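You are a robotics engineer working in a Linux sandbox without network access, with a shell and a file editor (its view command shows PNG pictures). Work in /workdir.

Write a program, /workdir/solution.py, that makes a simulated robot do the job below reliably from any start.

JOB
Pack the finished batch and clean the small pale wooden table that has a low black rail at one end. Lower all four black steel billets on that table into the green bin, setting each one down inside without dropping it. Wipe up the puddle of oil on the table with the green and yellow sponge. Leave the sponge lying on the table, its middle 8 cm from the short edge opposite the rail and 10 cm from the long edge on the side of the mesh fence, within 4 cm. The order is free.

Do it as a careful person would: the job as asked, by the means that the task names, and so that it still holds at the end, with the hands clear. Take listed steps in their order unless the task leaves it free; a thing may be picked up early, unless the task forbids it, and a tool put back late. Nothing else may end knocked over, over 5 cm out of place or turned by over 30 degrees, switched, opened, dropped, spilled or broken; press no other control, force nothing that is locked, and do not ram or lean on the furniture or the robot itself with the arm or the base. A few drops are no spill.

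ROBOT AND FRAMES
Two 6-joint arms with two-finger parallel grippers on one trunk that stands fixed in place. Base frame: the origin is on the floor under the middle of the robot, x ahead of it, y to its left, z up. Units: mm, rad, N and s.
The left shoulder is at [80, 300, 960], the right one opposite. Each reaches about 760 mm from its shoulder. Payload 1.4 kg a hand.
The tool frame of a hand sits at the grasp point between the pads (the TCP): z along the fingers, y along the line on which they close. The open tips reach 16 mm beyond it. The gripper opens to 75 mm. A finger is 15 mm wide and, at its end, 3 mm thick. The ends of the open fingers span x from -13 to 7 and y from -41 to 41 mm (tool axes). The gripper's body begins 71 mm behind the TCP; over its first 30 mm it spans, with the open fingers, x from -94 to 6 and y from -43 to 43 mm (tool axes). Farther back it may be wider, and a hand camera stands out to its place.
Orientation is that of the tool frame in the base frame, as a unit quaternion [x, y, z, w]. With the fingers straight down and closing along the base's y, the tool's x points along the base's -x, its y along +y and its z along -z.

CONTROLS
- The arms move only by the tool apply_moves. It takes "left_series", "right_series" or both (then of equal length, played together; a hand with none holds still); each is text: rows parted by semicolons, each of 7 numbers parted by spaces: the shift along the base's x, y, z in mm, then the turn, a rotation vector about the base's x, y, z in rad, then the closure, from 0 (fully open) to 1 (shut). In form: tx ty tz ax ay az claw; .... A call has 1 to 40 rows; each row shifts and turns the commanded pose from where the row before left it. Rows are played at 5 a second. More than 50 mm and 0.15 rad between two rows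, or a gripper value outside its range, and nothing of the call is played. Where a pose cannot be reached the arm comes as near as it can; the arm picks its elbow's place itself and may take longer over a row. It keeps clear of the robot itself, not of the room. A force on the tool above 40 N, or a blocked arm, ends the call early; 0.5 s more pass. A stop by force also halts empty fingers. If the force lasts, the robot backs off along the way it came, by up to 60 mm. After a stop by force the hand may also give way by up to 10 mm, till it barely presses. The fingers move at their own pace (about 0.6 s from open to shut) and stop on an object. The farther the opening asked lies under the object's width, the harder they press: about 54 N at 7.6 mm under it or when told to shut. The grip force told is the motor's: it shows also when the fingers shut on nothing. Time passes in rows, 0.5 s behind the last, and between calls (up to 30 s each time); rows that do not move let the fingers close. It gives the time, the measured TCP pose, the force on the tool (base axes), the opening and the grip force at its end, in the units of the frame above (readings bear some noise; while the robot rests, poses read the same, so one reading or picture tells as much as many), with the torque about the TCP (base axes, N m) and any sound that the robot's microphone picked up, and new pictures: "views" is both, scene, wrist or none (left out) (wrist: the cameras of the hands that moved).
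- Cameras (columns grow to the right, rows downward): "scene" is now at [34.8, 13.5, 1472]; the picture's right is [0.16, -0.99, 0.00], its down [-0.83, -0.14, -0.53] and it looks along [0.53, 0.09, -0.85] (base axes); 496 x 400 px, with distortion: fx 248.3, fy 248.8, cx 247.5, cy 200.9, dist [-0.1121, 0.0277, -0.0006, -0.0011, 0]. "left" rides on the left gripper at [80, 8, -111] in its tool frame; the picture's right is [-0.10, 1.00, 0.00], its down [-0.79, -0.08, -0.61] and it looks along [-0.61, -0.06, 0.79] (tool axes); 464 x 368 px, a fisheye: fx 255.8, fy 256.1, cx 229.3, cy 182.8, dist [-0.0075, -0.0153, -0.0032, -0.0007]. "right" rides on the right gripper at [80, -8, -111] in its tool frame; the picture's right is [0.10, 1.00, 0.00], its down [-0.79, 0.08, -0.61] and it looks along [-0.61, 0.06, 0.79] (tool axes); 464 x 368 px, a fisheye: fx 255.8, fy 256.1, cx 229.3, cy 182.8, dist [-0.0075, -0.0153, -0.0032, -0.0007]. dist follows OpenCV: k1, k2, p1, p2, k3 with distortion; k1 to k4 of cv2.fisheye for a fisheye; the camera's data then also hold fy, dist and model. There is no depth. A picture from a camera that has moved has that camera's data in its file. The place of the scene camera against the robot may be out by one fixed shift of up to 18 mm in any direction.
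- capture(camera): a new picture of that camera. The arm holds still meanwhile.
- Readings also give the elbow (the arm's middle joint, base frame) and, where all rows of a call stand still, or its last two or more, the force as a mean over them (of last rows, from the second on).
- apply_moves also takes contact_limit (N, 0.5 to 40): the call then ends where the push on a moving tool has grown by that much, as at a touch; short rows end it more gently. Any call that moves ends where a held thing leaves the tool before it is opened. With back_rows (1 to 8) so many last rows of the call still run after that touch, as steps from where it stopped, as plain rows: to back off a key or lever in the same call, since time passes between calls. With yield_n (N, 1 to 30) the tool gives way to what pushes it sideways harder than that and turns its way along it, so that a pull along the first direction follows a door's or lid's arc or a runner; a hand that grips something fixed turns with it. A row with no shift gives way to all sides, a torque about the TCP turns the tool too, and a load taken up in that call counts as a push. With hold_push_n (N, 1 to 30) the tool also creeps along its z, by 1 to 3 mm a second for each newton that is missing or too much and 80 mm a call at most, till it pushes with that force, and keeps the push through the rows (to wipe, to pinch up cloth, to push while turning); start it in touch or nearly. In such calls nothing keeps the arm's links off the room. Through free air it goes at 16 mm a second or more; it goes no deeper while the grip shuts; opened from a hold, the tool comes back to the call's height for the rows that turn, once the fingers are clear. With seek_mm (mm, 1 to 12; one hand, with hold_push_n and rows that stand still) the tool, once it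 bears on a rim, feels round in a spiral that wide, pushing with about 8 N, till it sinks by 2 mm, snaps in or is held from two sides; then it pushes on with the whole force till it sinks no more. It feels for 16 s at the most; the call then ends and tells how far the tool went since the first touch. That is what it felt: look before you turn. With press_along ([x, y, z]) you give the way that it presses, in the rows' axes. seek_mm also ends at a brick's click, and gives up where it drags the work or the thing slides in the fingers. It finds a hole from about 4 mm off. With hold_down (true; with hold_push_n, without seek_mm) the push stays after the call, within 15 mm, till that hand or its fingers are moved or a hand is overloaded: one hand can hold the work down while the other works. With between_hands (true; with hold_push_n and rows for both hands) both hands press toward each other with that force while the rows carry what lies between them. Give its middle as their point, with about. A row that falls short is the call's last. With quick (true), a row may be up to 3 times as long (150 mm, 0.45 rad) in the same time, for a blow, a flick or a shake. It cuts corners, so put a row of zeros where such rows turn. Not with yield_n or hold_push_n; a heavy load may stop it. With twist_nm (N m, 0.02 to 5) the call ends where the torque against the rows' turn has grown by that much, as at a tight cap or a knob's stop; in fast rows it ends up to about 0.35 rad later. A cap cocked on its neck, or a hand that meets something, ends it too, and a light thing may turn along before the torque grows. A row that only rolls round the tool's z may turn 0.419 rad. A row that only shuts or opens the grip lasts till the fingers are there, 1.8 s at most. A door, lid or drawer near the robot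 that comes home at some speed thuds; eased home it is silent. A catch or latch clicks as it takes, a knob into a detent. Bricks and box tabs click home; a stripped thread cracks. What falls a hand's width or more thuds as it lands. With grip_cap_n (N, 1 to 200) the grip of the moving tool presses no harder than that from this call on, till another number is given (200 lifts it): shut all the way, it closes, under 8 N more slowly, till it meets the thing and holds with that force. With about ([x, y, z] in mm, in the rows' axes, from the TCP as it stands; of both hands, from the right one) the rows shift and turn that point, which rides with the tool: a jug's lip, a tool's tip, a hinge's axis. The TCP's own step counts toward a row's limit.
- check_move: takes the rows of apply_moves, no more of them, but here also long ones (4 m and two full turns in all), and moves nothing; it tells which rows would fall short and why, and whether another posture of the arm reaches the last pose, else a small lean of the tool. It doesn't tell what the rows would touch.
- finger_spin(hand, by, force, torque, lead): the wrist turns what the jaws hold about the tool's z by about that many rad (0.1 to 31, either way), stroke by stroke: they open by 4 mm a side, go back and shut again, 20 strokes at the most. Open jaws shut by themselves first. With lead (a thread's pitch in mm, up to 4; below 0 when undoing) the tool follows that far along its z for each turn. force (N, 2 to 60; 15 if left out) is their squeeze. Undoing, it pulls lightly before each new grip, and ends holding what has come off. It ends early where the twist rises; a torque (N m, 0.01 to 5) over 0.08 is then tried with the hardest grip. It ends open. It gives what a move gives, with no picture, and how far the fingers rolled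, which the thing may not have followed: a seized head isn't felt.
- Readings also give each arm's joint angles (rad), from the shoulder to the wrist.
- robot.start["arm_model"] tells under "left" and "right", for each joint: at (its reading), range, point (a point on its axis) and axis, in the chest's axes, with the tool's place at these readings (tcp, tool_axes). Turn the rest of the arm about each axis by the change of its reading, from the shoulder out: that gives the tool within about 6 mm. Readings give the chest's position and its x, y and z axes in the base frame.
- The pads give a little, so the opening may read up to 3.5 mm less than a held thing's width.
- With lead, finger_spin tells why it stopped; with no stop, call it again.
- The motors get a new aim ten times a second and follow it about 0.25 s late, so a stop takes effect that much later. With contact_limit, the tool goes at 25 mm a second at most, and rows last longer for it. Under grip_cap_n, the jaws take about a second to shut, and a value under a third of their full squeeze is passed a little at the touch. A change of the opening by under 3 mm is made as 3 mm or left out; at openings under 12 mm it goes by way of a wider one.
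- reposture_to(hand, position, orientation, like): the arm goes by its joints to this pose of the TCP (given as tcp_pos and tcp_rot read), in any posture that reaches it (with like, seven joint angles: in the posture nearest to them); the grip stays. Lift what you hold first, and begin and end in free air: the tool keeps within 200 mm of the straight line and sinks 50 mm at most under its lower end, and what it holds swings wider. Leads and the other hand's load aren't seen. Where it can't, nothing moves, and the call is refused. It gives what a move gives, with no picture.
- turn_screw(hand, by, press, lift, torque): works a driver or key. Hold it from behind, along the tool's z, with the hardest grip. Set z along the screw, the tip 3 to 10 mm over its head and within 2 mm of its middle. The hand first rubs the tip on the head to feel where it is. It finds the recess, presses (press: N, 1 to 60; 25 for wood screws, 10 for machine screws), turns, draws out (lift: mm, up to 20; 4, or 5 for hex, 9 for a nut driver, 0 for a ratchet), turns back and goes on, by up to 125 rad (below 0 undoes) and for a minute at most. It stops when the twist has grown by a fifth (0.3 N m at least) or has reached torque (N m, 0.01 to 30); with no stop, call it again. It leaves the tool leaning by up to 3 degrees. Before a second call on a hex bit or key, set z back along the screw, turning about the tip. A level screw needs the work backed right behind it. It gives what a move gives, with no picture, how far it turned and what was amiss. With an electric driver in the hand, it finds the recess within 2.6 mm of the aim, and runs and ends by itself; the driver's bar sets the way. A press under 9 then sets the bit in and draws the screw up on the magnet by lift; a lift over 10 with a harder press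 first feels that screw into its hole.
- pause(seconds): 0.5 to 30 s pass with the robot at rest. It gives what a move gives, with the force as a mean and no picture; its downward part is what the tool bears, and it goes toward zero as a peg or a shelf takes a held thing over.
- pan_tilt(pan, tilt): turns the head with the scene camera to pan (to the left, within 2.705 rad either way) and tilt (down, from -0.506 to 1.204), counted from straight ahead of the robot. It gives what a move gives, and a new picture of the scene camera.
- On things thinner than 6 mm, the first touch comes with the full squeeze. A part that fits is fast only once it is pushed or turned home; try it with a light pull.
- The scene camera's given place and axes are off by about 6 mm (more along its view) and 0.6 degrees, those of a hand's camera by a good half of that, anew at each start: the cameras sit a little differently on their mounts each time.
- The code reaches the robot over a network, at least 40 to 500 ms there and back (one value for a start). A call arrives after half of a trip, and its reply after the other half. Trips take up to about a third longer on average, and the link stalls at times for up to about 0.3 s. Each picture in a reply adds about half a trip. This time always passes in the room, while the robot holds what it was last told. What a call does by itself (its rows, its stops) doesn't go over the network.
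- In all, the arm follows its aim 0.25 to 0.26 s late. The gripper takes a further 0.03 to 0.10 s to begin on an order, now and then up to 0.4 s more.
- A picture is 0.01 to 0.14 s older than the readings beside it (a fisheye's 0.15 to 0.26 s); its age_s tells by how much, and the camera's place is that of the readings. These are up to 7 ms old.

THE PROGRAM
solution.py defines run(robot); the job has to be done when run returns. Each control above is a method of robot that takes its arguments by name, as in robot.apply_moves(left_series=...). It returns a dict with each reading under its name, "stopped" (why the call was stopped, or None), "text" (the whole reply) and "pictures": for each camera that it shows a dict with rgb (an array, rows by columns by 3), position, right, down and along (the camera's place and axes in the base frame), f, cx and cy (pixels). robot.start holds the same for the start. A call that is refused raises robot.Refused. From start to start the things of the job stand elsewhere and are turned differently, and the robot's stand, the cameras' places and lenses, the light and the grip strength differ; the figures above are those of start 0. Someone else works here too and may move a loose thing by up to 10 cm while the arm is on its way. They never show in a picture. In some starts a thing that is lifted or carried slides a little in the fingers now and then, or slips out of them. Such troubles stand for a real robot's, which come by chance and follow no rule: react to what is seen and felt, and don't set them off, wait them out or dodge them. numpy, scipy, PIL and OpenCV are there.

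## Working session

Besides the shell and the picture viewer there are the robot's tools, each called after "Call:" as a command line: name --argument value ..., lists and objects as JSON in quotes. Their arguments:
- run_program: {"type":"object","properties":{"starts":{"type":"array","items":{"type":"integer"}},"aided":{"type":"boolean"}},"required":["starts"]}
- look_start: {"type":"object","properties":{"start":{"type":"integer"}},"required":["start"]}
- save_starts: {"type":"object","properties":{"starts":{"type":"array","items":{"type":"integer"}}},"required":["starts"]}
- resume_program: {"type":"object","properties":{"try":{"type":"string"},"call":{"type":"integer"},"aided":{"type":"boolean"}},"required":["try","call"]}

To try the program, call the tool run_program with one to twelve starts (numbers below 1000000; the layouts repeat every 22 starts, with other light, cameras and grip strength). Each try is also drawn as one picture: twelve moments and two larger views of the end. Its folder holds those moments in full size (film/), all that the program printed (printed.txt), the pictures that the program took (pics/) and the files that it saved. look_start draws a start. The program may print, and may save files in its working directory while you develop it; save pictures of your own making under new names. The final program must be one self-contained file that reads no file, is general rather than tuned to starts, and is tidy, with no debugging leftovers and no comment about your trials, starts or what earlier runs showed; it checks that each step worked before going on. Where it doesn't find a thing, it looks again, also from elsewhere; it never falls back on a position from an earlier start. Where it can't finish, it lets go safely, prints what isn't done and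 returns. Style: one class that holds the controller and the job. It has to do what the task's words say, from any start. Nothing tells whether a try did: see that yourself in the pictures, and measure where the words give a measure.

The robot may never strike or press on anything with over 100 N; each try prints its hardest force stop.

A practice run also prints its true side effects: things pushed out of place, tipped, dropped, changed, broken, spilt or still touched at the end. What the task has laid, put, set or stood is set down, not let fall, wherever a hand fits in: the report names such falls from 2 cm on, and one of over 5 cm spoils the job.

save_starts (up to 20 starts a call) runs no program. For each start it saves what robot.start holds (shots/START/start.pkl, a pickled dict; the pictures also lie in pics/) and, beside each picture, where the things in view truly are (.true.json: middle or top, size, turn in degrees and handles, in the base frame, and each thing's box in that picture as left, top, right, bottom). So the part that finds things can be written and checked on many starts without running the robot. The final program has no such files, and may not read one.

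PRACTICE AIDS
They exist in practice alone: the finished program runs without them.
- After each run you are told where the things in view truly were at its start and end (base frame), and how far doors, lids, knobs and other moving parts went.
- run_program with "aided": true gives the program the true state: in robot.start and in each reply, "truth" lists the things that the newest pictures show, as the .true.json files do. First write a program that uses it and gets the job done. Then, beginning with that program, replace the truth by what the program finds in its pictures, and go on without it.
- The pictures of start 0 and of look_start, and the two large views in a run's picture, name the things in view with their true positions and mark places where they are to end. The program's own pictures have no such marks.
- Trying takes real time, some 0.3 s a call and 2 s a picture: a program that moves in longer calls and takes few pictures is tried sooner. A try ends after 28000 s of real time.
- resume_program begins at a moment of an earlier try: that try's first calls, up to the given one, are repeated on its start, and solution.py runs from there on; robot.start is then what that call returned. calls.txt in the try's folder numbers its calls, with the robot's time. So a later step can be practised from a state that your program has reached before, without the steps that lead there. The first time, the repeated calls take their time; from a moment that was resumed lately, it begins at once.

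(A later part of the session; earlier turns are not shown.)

```bash
cd /workdir && cat src/c_arm.py src/d_job.py dev/hooks.py dev/build.sh dev/lib.py
```

```text
# ---------------------------------------------------------------- arms

def make_arm(name, start):
    """An arm's joints, its camera's mount and what is known of their errors."""
    model = start["arm_model"][name]
    chest = frame(start["chest position"], np.transpose(start["chest axes"]))
    joints = np.flatnonzero(np.any(model["axis"], axis=1))
    zero, limits, points, axes = (np.array(model[key], float)[joints] for key in ("at", "range", "point", "axis"))
    limits += (0.08, -0.08)
    limits[ELBOW, 0] = 0.55
    tool_axes = Rotation.from_matrix(np.transpose(model["tool_axes"])).as_matrix()
    tcp = frame(start[name + "_tcp_pos"], Rotation.from_quat(start[name + "_tcp_rot"]).as_matrix())
    return Record(name=name, joints=joints, zero=zero, limits=limits, points=carry(chest, points),
                  axes=unit(axes) @ chest[:3, :3].T, tool=chest @ frame(model["tcp"], tool_axes),
                  mount=inverse(tcp) @ camera_pose(start["pictures"][name]), mount_doubt=25 * np.eye(3),
                  bias=np.zeros(9), doubt=BIAS_DOUBT.copy(), last_look=zero,
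                  opening=FULL_OPENING, load=None, grip=None)


def forward(arm, angles):
    """The tool's poses in the base frame, and their Jacobians, for rows of joint angles."""
    poses = np.tile(np.eye(4), (len(angles), 1, 1))
    axes, points = [], []
    for axis, point, change in zip(arm.axes, arm.points, (angles - arm.zero).T):
        axes.append(poses[:, :3, :3] @ axis)
        points.append(poses[:, :3, :3] @ point + poses[:, :3, 3])
        poses[:, :3, :3] = poses[:, :3, :3] @ Rotation.from_rotvec(change[:, None] * axis).as_matrix()
        poses[:, :3, 3] = points[-1] - poses[:, :3, :3] @ point
    poses = poses @ arm.tool
    shifts = np.cross(axes, poses[:, :3, 3] - np.array(points))
    return poses, np.concatenate([shifts, axes], -1).transpose(1, 2, 0)


def backward(arm, goals):
    """Joint angles that come nearest to these poses in the base frame, and what is missing (mm)."""
    lever = np.array([1, 1, 1, 150, 150, 150.0])
    angles = np.tile(EASY_POSTURE, (len(goals), 1))
    for _ in range(30):
        poses, jacobians = forward(arm, angles)
        turns = Rotation.from_matrix(goals[:, :3, :3] @ poses[:, :3, :3].transpose(0, 2, 1)).as_rotvec()
        miss = np.c_[goals[:, :3, 3] - poses[:, :3, 3], turns] * lever
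        jacobians = jacobians * lever[:, None]
        for _ in range(2):
            across = jacobians.transpose(0, 2, 1)
            step = np.linalg.solve(across @ jacobians + 30 * np.eye(6), across @ miss[..., None])[..., 0]
            stuck = np.where(step < 0, angles <= arm.limits[:, 0], angles >= arm.limits[:, 1])
            jacobians = jacobians * ~stuck[:, None]
        step *= 0.4 / np.maximum(abs(step).max(1, keepdims=True), 0.4)
        angles = np.clip(angles + step, *arm.limits.T)
    return angles, np.linalg.norm(miss, axis=1)


def surface(solids, every):
    """Points spread over the edges of these solids."""
    return np.concatenate([np.r_[part.corners, part.edges[::every, 0]] for part in solids])


def clearance(poses, points, things):
    """How far these points, carried by each of the poses, keep from the things' sides."""
    room = np.full(len(poses), np.inf)
    for item in things:
        local = (inverse(item.pose) @ poses)[:, :3].astype(np.float32) @ np.c_[points, np.ones(len(points))].T.astype(np.float32)
        for part in item.solids:
            if part.colour not in (PALE, SHEEN):
                faces = part.faces.astype(np.float32)
                room = np.minimum(room, (faces[:, :3] @ local + faces[:, 3:]).max(1).min(1))
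    return room


def grip_pose(kind, pitch, flipped):
    """The pose in the tool's frame of a thing that is held by its middle, the hand pitched against it."""
    tool = frame((0, 0, GRIP_HEIGHT[kind]), (0, 0, np.pi * flipped)) @ frame(turn=(0, np.pi - pitch, 0))
    return frame(PAD_MIDDLE) @ inverse(tool)


def resting(item, pose, height):
    """This pose, raised or lowered until the thing's lowest corner is at that height."""
    lowest = min(carry(pose, part.corners)[:, 2].min() for part in item.solids)
    return frame((0, 0, height - lowest)) @ pose


# ---------------------------------------------------------------- the controller and the job

class PackAndClean:
    """Keeps a model of the table and of both hands in the table's frame, and works from it."""

    def __init__(self, robot):
        self.robot = robot
        self.reading = robot.start
        self.arms = [make_arm(name, robot.start) for name in ("left", "right")]
        self.stand = frame((0, 0, -TABLE_HEIGHT))
        self.things = []

    # ------------------------------------------------------------ moving

    def angles(self, arm):
        return np.array(self.reading[arm.name + "_joint angles"])[arm.joints]

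    def tcp(self, arm):
        """Where the tool truly is, as far as is known."""
        poses, _ = forward(arm, self.angles(arm)[None] + arm.bias[:6])
        return frame(arm.bias[6:]) @ self.stand @ poses[0]

    def postures(self, arm, goals):
        """The joint readings that put the tool truly at these poses, and what is missing (mm)."""
        biased = copy(arm)
        biased.zero = arm.zero - arm.bias[:6]
        return backward(biased, inverse(frame(arm.bias[6:]) @ self.stand) @ np.array(goals))

    def play(self, arm, steps, **options):
        """Plays steps (shift and turn in the base frame); returns why the robot stopped, if it did."""
        closure = 1 - arm.opening / FULL_OPENING
        rows = [" ".join(f"{value:.4f}" for value in (*step, closure)) for step in steps]
        for first in range(0, len(rows), 40):
            self.reading = self.robot.apply_moves(
                **{arm.name + "_series": ";".join(rows[first:first + 40])}, **options)
            if self.reading["stopped"]:
                break
        if arm.load:
            arm.load.pose = self.tcp(arm) @ arm.grip
        return self.reading["stopped"]

    def go(self, arm, *goals, pace=30.0, **options):
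        """Moves the tool along straight lines, easing in and out, by at most pace mm a row."""
        path = [self.tcp(arm)]
        for goal in goals:
            start, way = path[-1], gap(path[-1], goal)
            count = int(1.6 * max(np.linalg.norm(way[:3]) / pace, np.linalg.norm(way[3:]) / 0.12)) + 1
            path += [nudged(start, way * (1 - np.cos(np.pi * k / count)) / 2) for k in range(1, count + 1)]
        angles, _ = self.postures(arm, path[1:])
        poses, _ = forward(arm, np.r_[[self.angles(arm)], angles])
        steps = []
        for step in map(gap, poses, poses[1:]):
            parts = int(max(np.linalg.norm(step[:3]) / 48, np.linalg.norm(step[3:]) / 0.14)) + 1
            steps += [step / parts] * parts
        stopped = self.play(arm, steps + [np.zeros(6)], **options)
        if stopped:
            raise RuntimeError(f"the {arm.name} hand was stopped: {stopped}")

    def miss(self, arm, goal):
        way = gap(self.tcp(arm), goal)
        return max(np.linalg.norm(way[:3]), 100 * np.linalg.norm(way[3:]))

    def settle(self, arm, goal, within=1.5):
        """Takes out what the soft joints left over."""
        for _ in range(3):
            if self.miss(arm, goal) > within:
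                self.go(arm, goal, pace=8)

    def travel(self, arm, goal):
        """Goes up, across above everything on the table, and down to the goal."""
        here = self.tcp(arm)
        height = max(TRAVEL_HEIGHT, goal[2, 3])
        corners = [frame((0, 0, height - pose[2, 3])) @ pose for pose in (here, goal) if pose[2, 3] < height - 15]
        self.go(arm, *corners, goal, pace=30 if arm.load else 42)

    def set_opening(self, arm, opening):
        arm.opening = opening
        self.play(arm, np.zeros((4, 6)))
        return self.reading[arm.name + "_opening"]

    def park(self, arm):
        side = np.sign(arm.points[0, 1])
        self.travel(arm, self.stand @ frame((340, 320 * side, TABLE_HEIGHT + 220), (0, np.pi, 0)))

    # ------------------------------------------------------------ seeing

    def known(self, kind):
        return [item for item in self.things if item.kind == kind]

    def packed(self, item):
        return item.kind == "billet" and any(lies_in(item.pose, container) for container in self.known("bin"))

    def update_things(self, view, camera_doubt, held=()):
        """Fits camera and things to a view, and looks anew for those that are not where they were."""
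        spots = np.stack(np.meshgrid(*(np.arange(10, size, 15) for size in TABLE), [0]), -1).reshape(-1, 3)
        sort_colours(view, project(view, spots))
        for item in self.things[1:]:
            item.doubt = item.doubt + np.diag(np.square([0.7, 0.7, 0.007]))
        things = self.things + list(held)
        fit = best_alignment(view, things, camera_doubt)
        for item, fitted in sorted(zip(self.things[1:], fit.things[1:]), key=lambda pair: pair[1].seen):
            if fitted.shown < 12 or fitted.seen > 0.8:
                continue
            rival = discover(fit.view, item.kind, [other for other in fit.things if other is not fitted])
            if rival and rival.seen > fitted.seen + 0.15:
                self.relocate(item, rival.pose)
                fit = best_alignment(view, things, camera_doubt)
        for item, fitted in zip(things, fit.things):
            vars(item).update(vars(fitted))
        self.things[1:] = [item for item in self.things[1:]
                           if item.shown < 12 or item.seen > 0.3 or self.packed(item)]
        return fit

    def relocate(self, item, pose):
        riders = [other for other in self.things if item.kind == "bin" and self.packed(other)]
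        shift = pose @ inverse(item.pose)
        for moved in riders + [item]:
            vars(moved).update(vars(thing(moved.kind, shift @ moved.pose)))

    def complete(self, view):
        """Adds the things that the view shows and the model lacks."""
        for kind, count in (("bin", 1), ("sponge", 1), ("billet", 4)):
            while len(self.known(kind)) + sum(arm.load is not None and arm.load.kind == kind for arm in self.arms) < count:
                item = discover(view, kind, self.things)
                if not item:
                    break
                self.things.append(item)

    def find_the_table(self):
        for pan, tilt in ((0, 1.0), (0, 0.8), (0.5, 0.9), (-0.5, 0.9)):
            self.reading = self.robot.pan_tilt(pan=pan, tilt=tilt)
            picture = self.reading["pictures"]["scene"]
            view = make_view(picture, camera_pose(picture))
            sort_colours(view, np.zeros((1, 2)))
            view.pose = inverse(find_table(view)) @ view.pose
            self.things = [thing("table", np.eye(4), (0, 0, 0))]
            fit = self.update_things(view, SCENE_DOUBT)
            self.complete(fit.view)
            if self.known("bin"):
                fit = self.update_things(fit.view, SCENE_DOUBT)
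            if self.known("bin") and self.things[0].seen > 0.6:
                stand = fit.view.pose @ inverse(camera_pose(picture))
                middle = np.r_[TABLE / 2, 0]
                self.stand = frame(middle, (0, 0, yaw_of(stand))) @ frame(-carry(inverse(stand), middle))
                return fit.view
        raise RuntimeError("the table with the green bin was not found")

    def look(self, arm):
        """Takes a picture with a hand's camera; corrects the things, the grip and the arm's bias."""
        picture = self.robot.capture(camera=arm.name)["pictures"][arm.name]
        opening = self.reading[arm.name + "_opening"]
        tcp = self.tcp(arm)
        view = make_view(picture, tcp @ arm.mount)
        bare = view.clear
        margin = 5 + int(2 * np.sqrt(arm.mount_doubt.max()))
        body = cover(view, [([box((-100, 8), (-70, 70), (-140, -52), DARK)], tcp)], margin)
        view.clear = bare * (1 - body) * (1 - cover(view, [(finger_solids(opening), tcp)], margin))
        held = []
        if arm.load:
            held = [thing(arm.load.kind, tcp @ arm.grip, (6, 4, 0.1), (0, 2, 4), held=True)]

        angles = self.angles(arm)
        drift = np.r_[0.004 + 0.02 * abs(angles - arm.last_look), 1, 1, 1]
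        arm.doubt, arm.last_look = arm.doubt + np.diag(drift ** 2), angles
        jacobian = forward(arm, angles[None] + arm.bias[:6])[1][0]
        shifts, turns = self.stand[:3, :3] @ jacobian.reshape(2, 3, 6)
        shifts = shifts + np.cross(turns.T, view.pose[:3, 3] - tcp[:3, 3]).T
        effect = np.block([[shifts, np.eye(3)], [turns, np.zeros((3, 3))]])
        expected = effect @ arm.doubt @ effect.T
        fit = self.update_things(view, expected, held)
        if held and held[0].seen > 0.5:
            arm.grip = arm.mount @ inverse(fit.view.pose) @ held[0].pose
        if arm.mount_doubt.max() > 0.4 and opening > FULL_OPENING - 2:
            self.calibrate(arm, fit.view, bare * (1 - body))
        gain = arm.doubt @ effect.T @ np.linalg.inv(expected)
        arm.bias = arm.bias + gain @ gap(tcp @ arm.mount, fit.view.pose)
        arm.doubt = arm.doubt - gain @ (expected - fit.camera_doubt) @ gain.T
        if arm.load:
            arm.load.pose = self.tcp(arm) @ arm.grip
        self.complete(fit.view)
        fit.held = held
        return fit

    def calibrate(self, arm, view, clear):
        """Finds the camera's place on the hand from the outlines of the open fingers."""
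        view = copy(view)
        view.clear = clear
        fingers = thing("fingers", view.pose @ inverse(arm.mount), free=(0, 1, 2))
        fingers.doubt = arm.mount_doubt
        fingers = best_alignment(view, self.things + [fingers], STEADY).things[-1]
        if fingers.seen > 0.7:
            arm.mount, arm.mount_doubt = inverse(fingers.pose) @ view.pose, fingers.doubt

    def overview(self, arm, x=70.0, y=TABLE[1] / 2):
        arm.opening = FULL_OPENING
        self.travel(arm, frame((x, y, TRAVEL_HEIGHT + 20), (0, np.pi - 0.1, 0)))
        return self.look(arm)


# ===================== dev hooks
import pickle, time as _time
np.set_printoptions(precision=1, suppress=True, linewidth=170)
ORIGIN = None
LOG = []
OUT = []
def note(*a):
    OUT.append(' '.join(str(x) for x in a))
def _draw(view, things, S=1.5):
    im=(255*(view.lens['rgb'][...,::-1]/255.)**.6).astype('uint8').copy()
    im[view.clear<.5]=im[view.clear<.5]//4*3
    im=cv2.resize(im,None,fx=S,fy=S,interpolation=cv2.INTER_CUBIC)
    e=outlines(view,things); m=match(view,e,3) if len(e.point) else []
    for p,d in zip(e.pixel,m):
        c=(255,0,255) if np.isnan(d) else (0,0,255) if abs(d)<1.5 else (0,255,255)
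        cv2.circle(im,tuple(np.int32(((p+.5)*S-.5)*8)),6,c,-1,cv2.LINE_AA,3)
    return im
class Spy:
    def __init__(s, robot):
        s._r=robot; s.start=robot.start; s.Refused=robot.Refused; s.n=0; s.truth=robot.start.get('truth'); LOG.append(('start',{},robot.start))
    def __getattr__(s, name):
        f=getattr(s._r,name)
        def call(**k):
            r=f(**k); s.n+=1; LOG.append((name,k,r))
            if r.get('truth'): s.truth=r['truth']
            if r.get('stopped'): note('   !! call',s.n,'stopped:',r['stopped'])
            return r
        return call
def ang(T):
    return np.degrees(Rotation.from_matrix(T[:3,:3]@np.diag([-1.,1,-1])).as_euler('yxz'))*(-1,1,1)
_look=PackAndClean.look; _go=PackAndClean.go; _upd=PackAndClean.update_things
def upd(self,view,cd,held=()):
    fit=_upd(self,view,cd,held); cv2.imwrite('v%03d.jpg'%self.robot.n,_draw(fit.view,fit.things)); return fit
def look(self, arm):
    b=self.tcp(arm); t0=_time.process_time(); fit=_look(self,arm); a=self.tcp(arm); g=gap(b,a)
    note('%3d look %s'%(self.robot.n,arm.name[0]),a[:3,3],ang(a),'d',g[:3],np.degrees(g[3:]),'sd',np.sqrt(np.diag(fit.camera_doubt))[:3],
         ' '.join('%s%d/%d'%(t.kind[:3],t.shown,100*t.seen) for t in fit.things if t.shown>1),'%.1fs'%(_time.process_time()-t0))
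    if arm.load:
        p=arm.load.pose; note('      load',p[:3,3],np.degrees(Rotation.from_matrix(p[:3,:3]).as_euler('xyz')),'pad',carry(inverse(arm.grip),PAD_MIDDLE),'sd',np.sqrt(np.diag(fit.held[0].doubt))*(1,1,57))
    return fit
def go(self, arm, *goals, **k):
    try: _go(self,arm,*goals,**k)
    finally:
        g=gap(goals[-1],self.tcp(arm)); r=self.reading
        note('%3d go %s'%(self.robot.n,arm.name[0]),goals[-1][:3,3],ang(goals[-1]),'off',g[:3],np.degrees(g[3:]),'F',np.array(r[arm.name+'_contact_force']),'op',r[arm.name+'_opening'],'el %.2f'%self.angles(arm)[2],'t',r['time'])
PackAndClean.look=look; PackAndClean.go=go; PackAndClean.update_things=upd
def finish():
    open('notes.txt','w').write('\n'.join(OUT)+'\n'); pickle.dump(LOG,open('log.pkl','wb'))
def truths(job):
    return [(t['name'][-6:],t['centre'],t.get('yaw'),t.get('tilt')) for t in job.robot.truth or [] if t['name'] in('ground steel billet','pass bin','sponge')]
def parts(j,a,things=None):
    T=j.tcp(a)[None]; th=things or j.known('bin'); op=j.reading[a.name+'_opening']; F=finger_solids(op)
    out=[('tip',[F[0],F[2]]),('fbase',[F[1],F[3]])]+list(zip(('body','motor','wrist','stalk','cam'),[[h] for h in HAND]))
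    b=j.known('bin')[0]; L=inverse(b.pose)@T[0]
    return 'inbin %s %s '%(L[:3,3],ang(L))+' '.join('%s %.1f'%(n,clearance(T,surface(s,1),th)[0]) for n,s in out)+' | bin %s %.1f'%(b.pose[:2,3],np.degrees(yaw_of(b.pose)))
#!/bin/bash
# usage: build.sh [extra files...]
cd /workdir; cat src/[a-z]_*.py "$@" > solution.py; python -m py_compile solution.py
import sys, pickle, json, glob
sys.path.insert(0,'/workdir/dev')
from mont import mont
for f in sorted(glob.glob('/workdir/src/[a-z]_*.py')): exec(compile(open(f).read(),f,'exec'))
np.set_printoptions(precision=1,suppress=True,linewidth=170)
def draw(view,things,S=2,window=3,gamma=.6):
    im=(255*(view.lens['rgb'][...,::-1]/255.)**gamma).astype('uint8').copy()
    im[view.clear<.5]//=2
    im=cv2.resize(im,None,fx=S,fy=S,interpolation=cv2.INTER_CUBIC)
    e=outlines(view,things); m=match(view,e,window)
    for p,d in zip(e.pixel,m):
        c=(255,0,255) if np.isnan(d) else (0,0,255) if abs(d)<1.5 else (0,255,255)
        cv2.circle(im,tuple(np.int32(((p+.5)*S-.5)*8)),7,c,-1,cv2.LINE_AA,3)
    return im
def truth_things(T,origin,doubt=(.3,.3,.002)):
    out=[thing('table',np.eye(4),(0,0,0))]
    for o in T:
        k={'ground steel billet':'billet','pass bin':'bin','sponge':'sponge'}.get(o['name'])
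        if k:
            c=np.array(o['centre'])-origin
            out.append(thing(k,flat(c[0],c[1],np.radians(90 if k=='sponge' else o['yaw']-90),0),doubt))
    return out
def table_probe(view):
    g=np.array([(x,y,0) for x in np.arange(10,TABLE[0],15) for y in np.arange(10,TABLE[1],15)])
    return project(view,g)
```

View /workdir/start0/pics/000_scene.png

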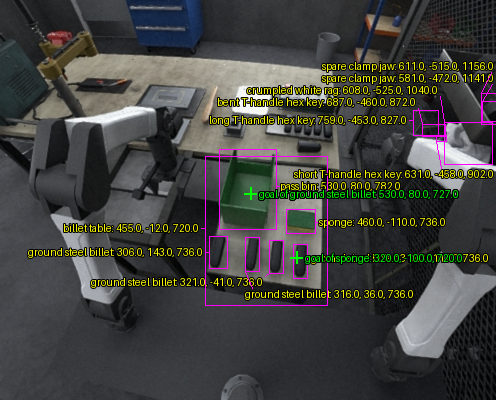

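```bash
cd /workdir && cat dev/e1.py dev/e3.py dev/e4.py dev/t11.py dev/t12.py dev/t14.py dev/mont.py; ls runs runs/* | head -80
```

```text
def run(robot):
    j=PackAndClean(Spy(robot))
    try:
        for a in j.arms: j.park(a)
        j.find_the_table()
        note(inverse(j.stand)[:3,3],[(t.kind,t.pose[:2,3]) for t in j.things])
        a=j.arms[0]
        j.overview(a); note('mount',a.mount[:3,3],np.sqrt(np.diag(a.mount_doubt)))
        j.overview(a,60,240); note('mount',a.mount[:3,3],np.sqrt(np.diag(a.mount_doubt)))
        note([(t.kind,t.pose[:2,3],round(np.degrees(yaw_of(t.pose)))) for t in j.things])
        # touch the table with the tips
        T=lambda z: frame((170,40,z),(0,np.pi-.0,0))
        T=lambda z: frame((65,275,z),(0,np.pi-.15,0))
        a.opening=20; j.travel(a,T(70)); j.look(a)
        j.go(a,T(30),pace=10); j.look(a); j.settle(a,T(30))
        for k in range(12):
            j.play(a,[(0,0,-2.5,0,0,0)]+[np.zeros(6)]*2); note('step',k,j.tcp(a)[:3,3],ang(j.tcp(a)),np.array(j.reading['left_contact_force']))
            if k in(3,7,11): j.look(a)
        j.go(a,T(70)); j.look(a)
        b=max(j.known('billet'),key=lambda t:t.pose[1,3])
        grip=grip_pose('billet',np.radians(28),abs(yaw_of(b.pose))>1.5)
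        G=lambda z: frame((0,0,z))@b.pose@inverse(grip)
        a.opening=56; j.travel(a,G(100)); j.look(a)
        j.go(a,G(40),pace=15); j.look(a); j.settle(a,G(40))
        j.go(a,G(0),pace=8); j.look(a); j.settle(a,G(0))
        note('open',j.set_opening(a,0),j.reading['left_grasp_force'])
        j.things.remove(b) if 0 else None
        j.things=[t for t in j.things if t is not b]
        a.load=b; a.grip=inverse(j.tcp(a))@b.pose; a.grip[1,3]=0; rest=b.pose.copy()
        j.look(a)
        for k in range(6):
            j.play(a,[(0,0,5,0,0,0)]+[np.zeros(6)]*2); note('up',k,j.tcp(a)[:3,3],ang(j.tcp(a)),np.array(j.reading['left_contact_force']))
        j.look(a); note(truths(j))
        H=lambda z: frame((0,0,z))@rest@inverse(a.grip)
        j.go(a,H(150)); j.look(a); note(truths(j))
        j.go(a,H(40),pace=15); j.look(a); j.settle(a,H(40))
        j.go(a,H(10),pace=8); j.look(a)
        for k in range(12):
            j.play(a,[(0,0,-2.5,0,0,0)]+[np.zeros(6)]*2); note('down',k,a.load.pose[:3,3],ang(j.tcp(a)),np.array(j.reading['left_contact_force']))
            if k in(5,11): j.look(a)
        j.set_opening(a,46); j.things.append(thing('billet',resting(b,flat(*b.pose[:2,3],yaw_of(b.pose)),0))); a.load=None
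        note('opened',j.tcp(a)[:3,3]); j.look(a)
        j.park(a)
    finally: finish()
def run(robot):
    j=PackAndClean(Spy(robot))
    try:
        for a in j.arms: j.park(a)
        j.find_the_table(); a=j.arms[0]; j.overview(a); j.overview(a,120,200)
        B=lambda: j.known('bin')[0]
        def T(x,y,z,p,r): return B().pose@frame((x,y,z+21.5),(np.radians(r),0,0))@frame((0,0,-16.5))@inverse(grip_pose('billet',np.radians(p),0))
        def probe(x,y,p,r,push,z=0):
            note('PROBE',x,y,p,r,push)
            a.opening=44; j.travel(a,T(x,y,140,p,r)); j.look(a); j.go(a,T(x,y,50,p,r),pace=15); j.look(a); j.go(a,T(x,y,z,p,r),pace=10); j.look(a); note('  at   ',parts(j,a))
            for k in range(2):
                j.go(a,frame(np.array(push)/2)@j.tcp(a),pace=4); B().doubt=np.diag([6,6,.06])**2; j.look(a); note('  push ',parts(j,a),np.array(j.reading['left_contact_force']),[t for t in truths(j) if t[0]=='ss bin'])
            j.go(a,T(x,y,max(z,10),p,r),pace=8); j.go(a,T(x,y,140,p,r))
        probe(-51,-10,10,0,(0,-30,0))
        probe(-51,10,12,0,(0,30,0))
        probe(-45,0,22,0,(0,0,-24),8)
        probe(50,-15,30,-12,(0,-36,0))
        probe(50,15,32,12,(0,36,0))
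        probe(50,0,30,0,(-30,0,0))
        j.park(a)
    finally: finish()
def run(robot):
    j=PackAndClean(Spy(robot))
    try:
        for a in j.arms: j.park(a)
        a=j.arms[0]
        T=lambda x,y,z,p: frame((x,y,z),(0,np.pi-np.radians(p),0))
        for x,y,p in ((330,60,12),(480,80,12),(580,80,30)):
            j.go(a,T(x,y,300,p))
            for z,pace in ((220,15),(190,8),(180,8),(300,30),(220,30),(190,15),(200,8),(205,8),(190,8),(185,8)):
                j.go(a,T(x,y,z,p),pace=pace)
            for d in ((0,10,0),(0,4,0),(0,-4,0),(0,-10,0),(10,0,0),(4,0,0),(-4,0,0),(-10,0,0)):
                j.go(a,frame(d)@j.tcp(a),pace=8)
    finally: finish()
exec(open('/workdir/dev/lib.py').read())
import time
S=pickle.load(open('shots/0/start.pkl','rb'))
arms={n:make_arm(n,S) for n in('left','right')}
O=np.array([244,-185.6,720]); base=frame(O)
B=[thing('billet',flat(x-O[0],y-O[1],0)) for x,y in((319,-117),(321,-41),(316,36),(306,143))]
bin_=thing('bin',flat(530-O[0],80-O[1],0)); sp=thing('sponge',flat(460-O[0],-110-O[1],np.pi/2)); tb=thing('table',np.eye(4))
pit=np.arange(-8,41,4)
def pts(op): return np.r_[surface(HAND,2),surface(finger_solids(op),3)]
print(len(pts(50)),pit)
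t0=time.time()
for b in B:
  for n,a in arms.items():
    T=np.array([b.pose@inverse(grip_pose('billet',np.radians(p),0)) for p in pit])
    q,m=backward(a,base@T); c=clearance(T,pts(54),[tb,bin_,sp]+[o for o in B if o is not b])
    print((b.pose[:2,3]+O[:2]),n,' '.join('%3d/%.1f'%(min(x,99),e) if k<1 else '   -   ' for x,k,e in zip(c,m,q[:,2])))
print()
for sx,sy in product((55,-52),(-29,29)):
  for n,a in arms.items():
   for roll in (8,14,20):
    b=thing('billet',bin_.pose@resting(B[0],frame((sx,sy,0),(np.radians(roll)*np.sign(sy),0,0))@frame((0,0,-16.5)),5))
    T=np.array([b.pose@inverse(grip_pose('billet',np.radians(p),0)) for p in pit])
    oth=[thing('billet',bin_.pose@flat(x,y,0,5)) for x,y in product((55,-52),(-29,29)) if (x,y)!=(sx,sy) and x>=sx]
    q,m=backward(a,base@T); c=clearance(T,pts(44),[tb,bin_]+oth)
    q2,m2=backward(a,base@frame((0,0,145))@T)
    print(sx,sy,n,roll,' '.join('%3d/%.1f'%(min(x,99),e) if k<1 else '   -   ' for x,k,e in zip(c,np.maximum(m,m2),np.minimum(q,q2)[:,2])))
print(time.time()-t0)
exec(open('/workdir/dev/lib.py').read())
np.set_printoptions(precision=3,suppress=True,linewidth=190)
def analyse(path,h,show=False):
    L=pickle.load(open(path,'rb')); S=L[0][2]; a=make_arm(h,S); a.limits=np.array(S['arm_model'][h]['range'])[a.joints]
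    cmd=frame(S[h+'_tcp_pos'],Rotation.from_quat(S[h+'_tcp_rot']).as_matrix()); R=[]; qp=np.array(S[h+'_joint angles'])[a.joints]
    for n,k,r in L[1:]:
        if n!='apply_moves' or h+'_series' not in k: continue
        if 'out of reach' in r['text'] or r['stopped']: break
        for row in k[h+'_series'].split(';'): cmd=nudged(cmd,np.array(row.split(),float)[:6])
        q=np.array(r[h+'_joint angles'])[a.joints]; P,J=forward(a,q[None]); 
        meas=frame(r[h+'_tcp_pos'],Rotation.from_quat(r[h+'_tcp_rot']).as_matrix())
        lag=np.linalg.solve(J[0],gap(meas,cmd)); tau=-J[0].T@np.r_[np.array(r[h+'_contact_force'])/1000,r[h+'_ft_torque']]
        R.append((lag,tau,q-qp,q)); qp=q
    return [np.array(x) for x in zip(*R)]
if __name__=='__main__':
  lag,tau,dq,q=analyse('runs/008_start0/log.pkl','left')
  for i in range(len(lag)): print(lag[i],tau[i].round(2),dq[i].round(2))
  for j in range(6):
    c=np.polyfit(lag[:,j],tau[:,j],1); print(j,c,np.std(tau[:,j]-np.polyval(c,lag[:,j])))
exec(open('/workdir/dev/t12.py').read().split("if __name__")[0])
np.set_printoptions(precision=0,suppress=True,linewidth=190)
D=[analyse(f'runs/009_start{s}/log.pkl','left') for s in (0,3,4)]
f=lambda v:' '.join('%4d'%round(x*1000) for x in v)
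for i in list(range(1,20))+list(range(39,58)):
    print(i,'dq',f(D[0][2][i]),' | ',' | '.join(f(d[0][i]) for d in D))
for lag,tau,dq,q in D:
    print([(round(1000*lag[dq[:,j]>.004,j].mean()),round(1000*lag[dq[:,j]>.004,j].std()),round(1000*lag[dq[:,j]<-.004,j].mean()),round(1000*lag[dq[:,j]<-.004,j].std())) for j in range(6)])
import cv2, numpy as np, sys
def mont(files, out, cols=3, scale=1.0, crop=None, labels=None):
    ims=[]
    for i,f in enumerate(files):
        im=cv2.imread(f) if isinstance(f,str) else f
        if crop: im=im[crop[1]:crop[3],crop[0]:crop[2]]
        im=cv2.resize(im,None,fx=scale,fy=scale,interpolation=cv2.INTER_CUBIC)
        cv2.putText(im,str(labels[i] if labels else (f if isinstance(f,str) else i)),(3,14),cv2.FONT_HERSHEY_SIMPLEX,0.45,(0,255,255),1)
        ims.append(im)
    h=max(i.shape[0] for i in ims); w=max(i.shape[1] for i in ims)
    rows=(len(ims)+cols-1)//cols
    M=np.zeros((rows*h,cols*w,3),np.uint8)
    for k,im in enumerate(ims):
        M[k//cols*h:k//cols*h+im.shape[0],k%cols*w:k%cols*w+im.shape[1]]=im
    cv2.imwrite(out,M)
runs:
003_start0
004_start0
005_start0
005_start2
005_start5
006_start0
007_start0
008_start0
009_start0
009_start3
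009_start4

runs/003_start0:
calls.txt
film
film.png
log.pkl
pics
printed.txt
solution.py

runs/004_start0:
calls.txt
film
film.png
log.pkl
pics
printed.txt
solution.py

runs/005_start0:
calls.txt
film
film.png
log.pkl
pics
printed.txt
solution.py

runs/005_start2:
calls.txt
film
film.png
log.pkl
pics
printed.txt
solution.py

runs/005_start5:
calls.txt
film
film.png
log.pkl
pics
printed.txt
solution.py

runs/006_start0:
calls.txt
film
film.png
log.pkl
notes.txt
pics
printed.txt
solution.py
v003.jpg
v005.jpg
v007.jpg
v009.jpg
v011.jpg
v016.jpg
v021.jpg
v026.jpg
v028.jpg
v030.jpg
v032.jpg
v037.jpg
v042.jpg
```

```bash
cd /workdir && python - <<'E'
import json,glob
for s in range(0,40):
    f=sorted(glob.glob(f'shots/{s}/pics/*scene*.true.json'))
    if not f: print(s,'none'); continue
    T=json.load(open(f[0]))
    if isinstance(T,dict): T=T.get('things',T)
    print(s,' '.join('%s(%d,%d,%s)'%(t['name'][-4:],t['centre'][0],t['centre'][1],t.get('yaw')) for t in T if t['name'] in('ground steel billet','pass bin','sponge','billet table')))
print(json.dumps(T)[:2500])
E
cat runs/009_start0/printed.txt | head -40; cat runs/009_start0/calls.txt | head
```

```text
1 2.2 s apply_moves
2 4.5 s apply_moves
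3 8.8 s apply_moves
4 11.7 s apply_moves
5 14.3 s apply_moves
6 16.1 s apply_moves
7 18.7 s apply_moves
8 20.9 s apply_moves
9 22.9 s apply_moves
10 24.4 s apply_movesTraceback (most recent call last):
  File "<stdin>", line 7, in <module>
  File "<stdin>", line 7, in <genexpr>
KeyError: 'centre'
```

```bash
cd /workdir && ls shots/0 shots/0/pics; python - <<'E'
import json,glob
for s in range(0,40):
    f=sorted(glob.glob(f'shots/{s}/pics/*scene*.true.json'))
    if not f: print(s,'none'); continue
    T=json.load(open(f[0]))
    if isinstance(T,dict): T=T.get('things',T)
    if s==0: print(json.dumps(T)[:2500])
    print(s,' '.join('%s(%d,%d,%s)'%(t['name'][-4:],t['centre'][0],t['centre'][1],t.get('yaw')) for t in T if 'centre' in t and t['name'] in('ground steel billet','pass bin','sponge','billet table')))
E
```

```text
shots/0:
pics
start.pkl

shots/0/pics:
000_left.json
000_left.png
000_left.true.json
000_right.json
000_right.png
000_right.true.json
000_scene.json
000_scene.png
000_scene.true.json
[{"name": "ground steel billet", "centre": [319.0, -117.0, 736.0], "size": [33.0, 99.0, 33.0], "yaw": 90.0, "tilt": 0, "foot_top_z": [720.0, 753.0], "box": [293, 244, 307, 278]}, {"name": "pass bin", "centre": [530.0, 80.0, 782.0], "size": [150.0, 235.0, 125.0], "yaw": 90.0, "tilt": 0, "foot_top_z": [720.0, 845.0], "handles": [[644.0, 80.0, 785.0]], "box": [219, 149, 276, 229]}, {"name": "ground steel billet", "centre": [321.0, -41.0, 736.0], "size": [33.0, 99.0, 33.0], "yaw": 90.0, "tilt": 0, "foot_top_z": [720.0, 753.0], "box": [269, 240, 283, 273]}, {"name": "ground steel billet", "centre": [316.0, 36.0, 736.0], "size": [33.0, 99.0, 33.0], "yaw": 90.0, "tilt": 0, "foot_top_z": [720.0, 753.0], "box": [245, 237, 259, 271]}, {"name": "ground steel billet", "centre": [306.0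, 143.0, 736.0], "size": [33.0, 99.0, 33.0], "yaw": 90.0, "tilt": 0, "foot_top_z": [720.0, 753.0], "box": [209, 236, 227, 268]}, {"name": "sponge", "centre": [460.0, -110.0, 736.0], "corners": [[430.0, -65.0, 723.0], [430.0, -155.0, 723.0], [490.0, -155.0, 723.0], [490.0, -65.0, 749.0]], "top_z": 752.0, "box": [286, 209, 315, 233]}, {"name": "billet table", "top": [455.0, -12.0, 720.0], "size": [331.0, 413.0], "yaw": 90.0, "box": [205, 156, 327, 305]}, {"name": "short T-handle hex key", "centre": [631.0, -458.0, 902.0], "size": [78.0, 7.0, 233.0], "yaw": 125.0, "tilt": 0, "foot_top_z": [785.0, 1018.0], "box": [436, 135, 446, 141]}, {"name": "bent T-handle hex key", "centre": [687.0, -460.0, 872.0], "size": [84.0, 7.0, 293.0], "yaw": 110.0, "tilt": 0, "foot_top_z": [725.0, 1018.0], "box": [422, 124, 445, 136]}, {"name": "crumpled white rag", "centre": [608.0, -525.0, 1040.0], "corners": [[528.0, -548.0, 1038.0], [645.0, -573.0, 1012.0], [685.0, -491.0, 1038.0], [544.0, -491.0, 1033.0]], "top_z": 1069.0, "own_corners": [[645.0, -573.0, 1012.0], [654.0, -511.0, 1016.0], [584.0, -498.0, 1012.0], [573.0, -541.0, 1018.0]], "lies_open": 0.43, "box": [444, 122, 492, 164]}, {"name": "spare clamp jaw", "centre": [581.0, -472.0, 1141.0], "size": [32.0, 30.0, 66.0], "yaw": 88.0, "tilt": 0, "foot_top_z": [1108.0, 1174.0], "box": [482, 101, 502, 121]}, {"name": "long T-handle hex key", "centre": [759.0, -453.0, 827.0], "size": [72.0, 8.0, 383.0], "yaw": 102.0, "tilt": 0, "foot_top_z": [635.0, 1018.0], "box": [413, 110, 438, 135]}, {"name": "spare clamp jaw", "centre": [611.0, -515.0, 1156.0], "size": [32.0, 40.0, 95.0], "yaw": 98.0, "tilt": 0, "foot_top_z": [1108.0, 1203.0], "box": [481, 93, 502, 124]}
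0 llet(319,-117,90.0)  bin(530,80,90.0) llet(321,-41,90.0) llet(316,36,90.0) llet(306,143,90.0) onge(460,-110,None)
1 llet(319,-117,90.0)  bin(530,80,90.0) llet(321,-41,90.0) llet(316,36,90.0) llet(306,143,90.0) onge(460,-110,None)
2 llet(319,-117,90.0)  bin(530,80,90.0) llet(321,-41,90.0) llet(316,36,90.0) llet(306,143,90.0) onge(460,-110,None)
3 llet(319,-117,90.0)  bin(530,80,90.0) llet(321,-41,90.0) llet(316,36,90.0) llet(306,143,90.0) onge(460,-110,None)
4 llet(319,-117,90.0)  bin(530,80,90.0) llet(321,-41,90.0) llet(316,36,90.0) llet(306,143,90.0) onge(460,-110,None)
5 llet(319,-117,90.0)  bin(530,80,90.0) llet(321,-41,90.0) llet(316,36,90.0) llet(306,143,90.0) onge(460,-110,None)
6 llet(319,-117,90.0)  bin(530,80,90.0) llet(321,-41,90.0) llet(316,36,90.0) llet(306,143,90.0) onge(460,-110,None)
7 llet(319,-117,90.0)  bin(530,80,90.0) llet(321,-41,90.0) llet(316,36,90.0) llet(306,143,90.0) onge(460,-110,None)
8 llet(319,-117,90.0)  bin(530,80,90.0) llet(321,-41,90.0) llet(316,36,90.0) llet(306,143,90.0) onge(460,-110,None)
9 llet(319,-117,90.0)  bin(530,80,90.0) llet(321,-41,90.0) llet(316,36,90.0) llet(306,143,90.0) onge(460,-110,None)
10 llet(319,-117,90.0)  bin(530,80,90.0) llet(321,-41,90.0) llet(316,36,90.0) llet(306,143,90.0) onge(460,-110,None)
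11 llet(319,-117,90.0)  bin(530,80,90.0) llet(321,-41,90.0) llet(316,36,90.0) llet(306,143,90.0) onge(460,-110,None)
12 llet(319,-117,90.0)  bin(530,80,90.0) llet(321,-41,90.0) llet(316,36,90.0) llet(306,143,90.0) onge(460,-110,None)
13 llet(319,-117,90.0)  bin(530,80,90.0) llet(321,-41,90.0) llet(316,36,90.0) llet(306,143,90.0) onge(460,-110,None)
14 llet(319,-117,90.0)  bin(530,80,90.0) llet(321,-41,90.0) llet(316,36,90.0) llet(306,143,90.0) onge(460,-110,None)
15 llet(319,-117,90.0)  bin(530,80,90.0) llet(321,-41,90.0) llet(316,36,90.0) llet(306,143,90.0) onge(460,-110,None)
16 llet(319,-117,90.0)  bin(530,80,90.0) llet(321,-41,90.0) llet(316,36,90.0) llet(306,143,90.0) onge(460,-110,None)
17 llet(319,-117,90.0)  bin(530,80,90.0) llet(321,-41,90.0) llet(316,36,90.0) llet(306,143,90.0) onge(460,-110,None)
18 llet(319,-117,90.0)  bin(530,80,90.0) llet(321,-41,90.0) llet(316,36,90.0) llet(306,143,90.0) onge(460,-110,None)
19 llet(319,-117,90.0)  bin(530,80,90.0) llet(321,-41,90.0) llet(316,36,90.0) llet(306,143,90.0) onge(460,-110,None)
20 llet(319,-117,90.0)  bin(530,80,90.0) llet(321,-41,90.0) llet(316,36,90.0) llet(306,143,90.0) onge(460,-110,None)
21 llet(369,-167,90.0)  bin(580,30,90.0) llet(371,-91,90.0) llet(366,-14,90.0) llet(356,93,90.0) onge(510,-160,None)
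22 llet(319,-117,90.0)  bin(530,80,90.0) llet(321,-41,90.0) llet(316,36,90.0) llet(306,143,90.0) onge(460,-110,None)
23 llet(319,-117,90.0)  bin(530,80,90.0) llet(321,-41,90.0) llet(316,36,90.0) llet(306,143,90.0) onge(460,-110,None)
24 llet(319,-117,90.0)  bin(530,80,90.0) llet(321,-41,90.0) llet(316,36,90.0) llet(306,143,90.0) onge(460,-110,None)
25 llet(319,-117,90.0)  bin(530,80,90.0) llet(321,-41,90.0) llet(316,36,90.0) llet(306,143,90.0) onge(460,-110,None)
26 llet(319,-117,90.0)  bin(530,80,90.0) llet(321,-41,90.0) llet(316,36,90.0) llet(306,143,90.0) onge(460,-110,None)
27 llet(319,-117,90.0)  bin(530,80,90.0) llet(321,-41,90.0) llet(316,36,90.0) llet(306,143,90.0) onge(460,-110,None)
28 llet(319,-117,90.0)  bin(530,80,90.0) llet(321,-41,90.0) llet(316,36,90.0) llet(306,143,90.0) onge(460,-110,None)
29 llet(319,-117,90.0)  bin(530,80,90.0) llet(321,-41,90.0) llet(316,36,90.0) llet(306,143,90.0) onge(460,-110,None)
30 llet(319,-117,90.0)  bin(530,80,90.0) llet(321,-41,90.0) llet(316,36,90.0) llet(306,143,90.0) onge(460,-110,None)
31 llet(319,-117,90.0)  bin(530,80,90.0) llet(321,-41,90.0) llet(316,36,90.0) llet(306,143,90.0) onge(460,-110,None)
32 llet(319,-117,90.0)  bin(530,80,90.0) llet(321,-41,90.0) llet(316,36,90.0) llet(306,143,90.0) onge(460,-110,None)
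33 llet(319,-117,90.0)  bin(530,80,90.0) llet(321,-41,90.0) llet(316,36,90.0) llet(306,143,90.0) onge(460,-110,None)
34 llet(319,-117,90.0)  bin(530,80,90.0) llet(321,-41,90.0) llet(316,36,90.0) llet(306,143,90.0) onge(460,-110,None)
35 llet(319,-117,90.0)  bin(530,80,90.0) llet(321,-41,90.0) llet(316,36,90.0) llet(306,143,90.0) onge(460,-110,None)
36 llet(319,-117,90.0)  bin(530,80,90.0) llet(321,-41,90.0) llet(316,36,90.0) llet(306,143,90.0) onge(460,-110,None)
37 llet(319,-117,90.0)  bin(530,80,90.0) llet(321,-41,90.0) llet(316,36,90.0) llet(306,143,90.0) onge(460,-110,None)
38 llet(319,-117,90.0)  bin(530,80,90.0) llet(321,-41,90.0) llet(316,36,90.0) llet(306,143,90.0) onge(460,-110,None)
39 llet(319,-117,90.0)  bin(530,80,90.0) llet(321,-41,90.0) llet(316,36,90.0) llet(306,143,90.0) onge(460,-110,None)
```

View /workdir/runs/008_start0/film.png

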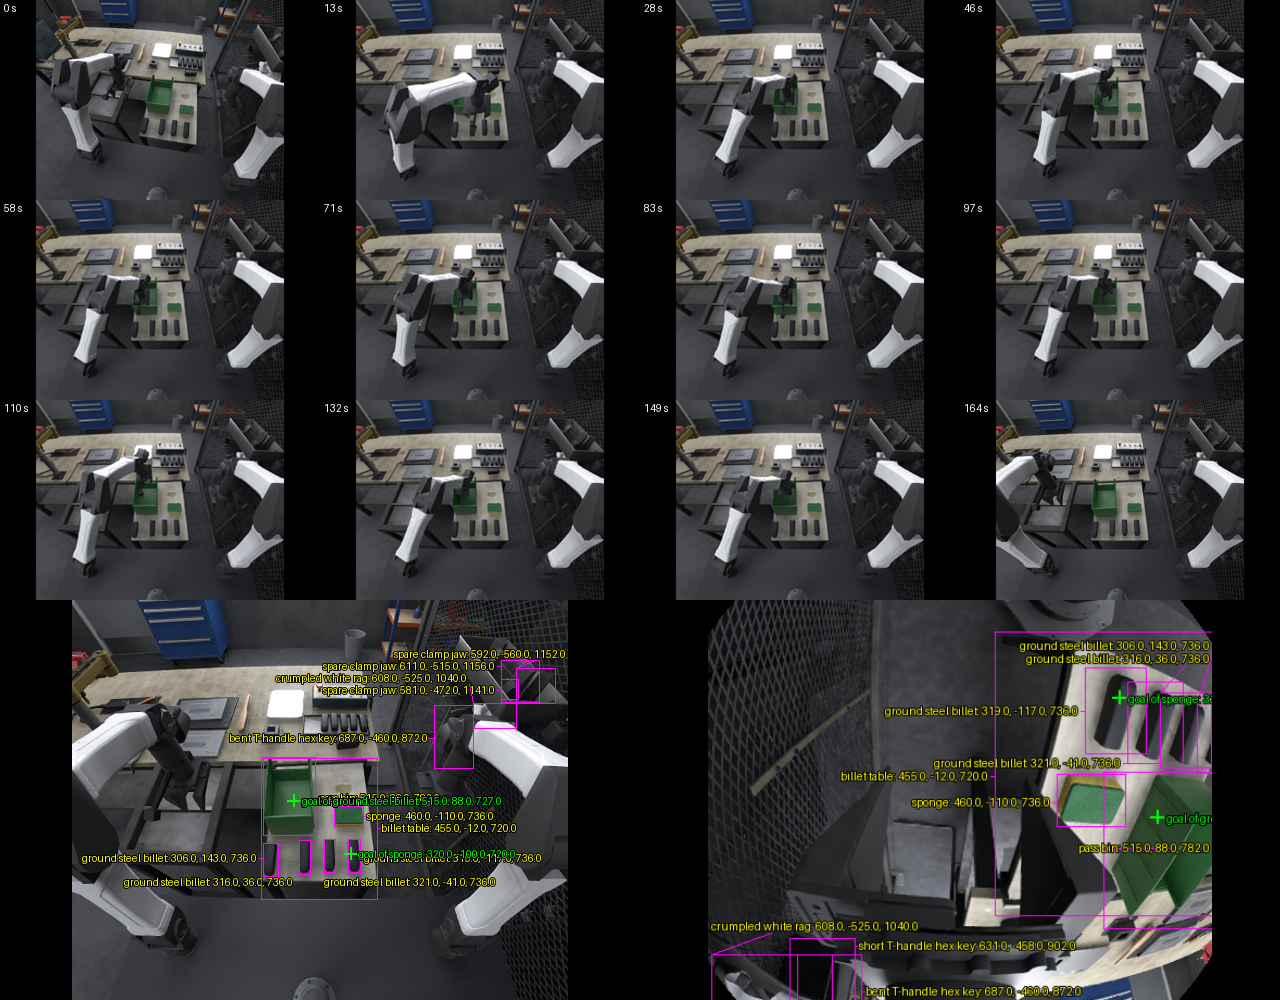

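```bash
cd /workdir && python dev/t11.py; cut -c1-200 runs/007_start0/notes.txt | head -70
```

```text
752 [-8 -4  0  4  8 12 16 20 24 28 32 36 40]
[ 319. -117.] left    -     25/0.7  26/0.8  26/0.9  26/1.0  25/1.1  25/1.2  24/1.3  24/1.3  24/1.4  23/1.5  22/1.5  22/1.5
[ 319. -117.] right  24/1.8  25/1.9  26/2.0  26/2.1  26/2.1  25/2.2  25/2.3  24/2.3  24/2.4  24/2.4  23/2.5  22/2.5  22/2.6
[321. -41.] left  -2/1.2  -2/1.3   1/1.4   6/1.4  11/1.5  17/1.6  23/1.6  25/1.7  24/1.8  24/1.8  23/1.9  22/1.9  22/1.9
[321. -41.] right  -2/1.6  -2/1.7   1/1.7   6/1.8  11/1.9  17/1.9  23/2.0  25/2.1  24/2.1  24/2.2  23/2.2  22/2.3  22/2.3
[316.  36.] left  -2/1.6   0/1.7   6/1.7  11/1.8  16/1.9  22/1.9  26/2.0  26/2.1  25/2.1  24/2.2  24/2.2  23/2.3  22/2.3
[316.  36.] right  -2/1.2   0/1.3   6/1.4  11/1.5  16/1.6  22/1.6  26/1.7  26/1.7  25/1.8  24/1.9  24/1.9  23/1.9  22/2.0
[306. 143.] left   3/2.0  10/2.0  16/2.1  21/2.2  26/2.2  32/2.3  38/2.4  45/2.4  51/2.5  51/2.6  51/2.6  50/2.7  49/2.7
[306. 143.] right    -       -     16/0.6  21/0.7  26/0.9  32/1.0  38/1.1  45/1.1  51/1.2  51/1.3  51/1.3  50/1.4  49/1.4

55 -29 left 8    -       -       -       -       -       -       -       -       -      0/0.7   0/0.9   0/1.1   0/1.2
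55 -29 left 14    -       -       -       -       -       -       -       -      6/0.6   5/0.9   4/1.0   3/1.2   2/1.3
55 -29 left 20    -       -       -       -       -       -       -       -      2/0.8   1/1.0   1/1.1   0/1.3   0/1.4
55 -29 right 8    -       -       -       -       -       -       -       -       -       -       -       -       -   
55 -29 right 14    -       -       -       -       -       -       -       -       -       -       -       -       -   
55 -29 right 20    -       -       -       -       -       -       -       -       -       -       -       -       -   
55 29 left 8    -       -       -       -       -       -       -       -       -      0/0.6   0/0.9   0/1.1   0/1.2
55 29 left 14    -       -       -       -       -       -       -       -       -       -      4/0.8   4/1.0   2/1.1
55 29 left 20    -       -       -       -       -       -       -       -       -       -      1/0.6   0/0.9   0/1.1
55 29 right 8    -       -       -       -       -       -       -       -       -       -       -       -       -   
55 29 right 14    -       -       -       -       -       -       -       -       -       -       -       -       -   
55 29 right 20    -       -       -       -       -       -       -       -       -       -       -       -       -   
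-52 -29 left 8    -       -       -      2/0.7   2/0.9   2/1.1   1/1.2   1/1.3   1/1.4  -1/1.5  -2/1.6  -2/1.7  -2/1.8
-52 -29 left 14    -       -      8/0.6   8/0.9   7/1.0   5/1.2   4/1.3   3/1.4   2/1.5  -1/1.6  -2/1.7  -2/1.8  -2/1.8
-52 -29 left 20    -      3/0.6   4/0.8   4/1.0   3/1.1   2/1.3   0/1.4   0/1.5  -1/1.6  -2/1.7  -2/1.8  -2/1.8  -2/1.9
-52 -29 right 8    -       -       -       -       -       -       -       -       -       -     -2/0.7  -2/0.9  -2/1.0
-52 -29 right 14    -       -       -       -       -       -       -       -       -       -       -     -2/0.6  -2/0.8
-52 -29 right 20    -       -       -       -       -       -       -       -       -       -       -       -     -2/0.6
-52 29 left 8    -       -       -       -      2/0.8   2/1.0   1/1.1   1/1.3   1/1.4  -1/1.5  -2/1.6  -2/1.7  -2/1.8
-52 29 left 14    -       -       -       -      7/0.7   5/0.9   4/1.0   3/1.2   2/1.3  -1/1.4  -2/1.5  -2/1.6  -2/1.7
-52 29 left 20    -       -       -       -       -      2/0.7   0/0.9   0/1.1  -1/1.2  -2/1.3  -2/1.4  -2/1.5  -2/1.7
-52 29 right 8    -       -       -       -       -       -       -       -       -       -     -2/0.7  -2/0.9  -2/1.0
-52 29 right 14    -       -       -       -       -       -       -       -      2/0.6  -1/0.8  -2/1.0  -2/1.1  -2/1.2
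-52 29 right 20    -       -       -       -       -       -       -      0/0.7  -1/0.9  -2/1.0  -2/1.1  -2/1.2  -2/1.3
1.0000810623168945
  1 go l [340. 320. 220.] [ 0.  0. -0.] off [ 1.1 -1.4 -1.7] [0.1 0.7 0. ] F [ 4.1 -0.5  1.3] op 74.9 el 1.74 t 2.2
  2 go r [ 340. -320.  220.] [ 0.  0. -0.] off [ 0.6  0.7 -0.6] [-0.1  0.6 -0.1] F [4.  1.4 1.2] op 74.9 el 1.74 t 4.6
left 143 [280, 295, 305, 310, 310]
left 90 [280, 295, 305, 310, 310]
{'stopped': None, 'text': "left hand would fall short: row 20, 21, 22, 23, 24, 25, 26, 27, 28, 29, 30, 31, 32, 33, 34, 35, 36, 37, 38, 39, 40 (row 20: the arm would meet the robot's body; short by 4.0
left 36 [280, 295, 305, 310, 310]
left -41 [280, 295, 305, 310, 310]
left -117 [400, 295, 305, 310, 310]
{'stopped': None, 'text': "right hand would fall short: row 20, 21, 22, 23, 24, 25, 26, 27, 28, 29, 30, 31, 32, 33, 34, 35, 36, 37, 38, 39, 40 (row 20: the arm would meet the robot's body; short by 4.
right 36 [280, 290, 305, 310, 310]
right -41 [280, 295, 305, 310, 310]
right -117 [280, 290, 305, 310, 310]
```

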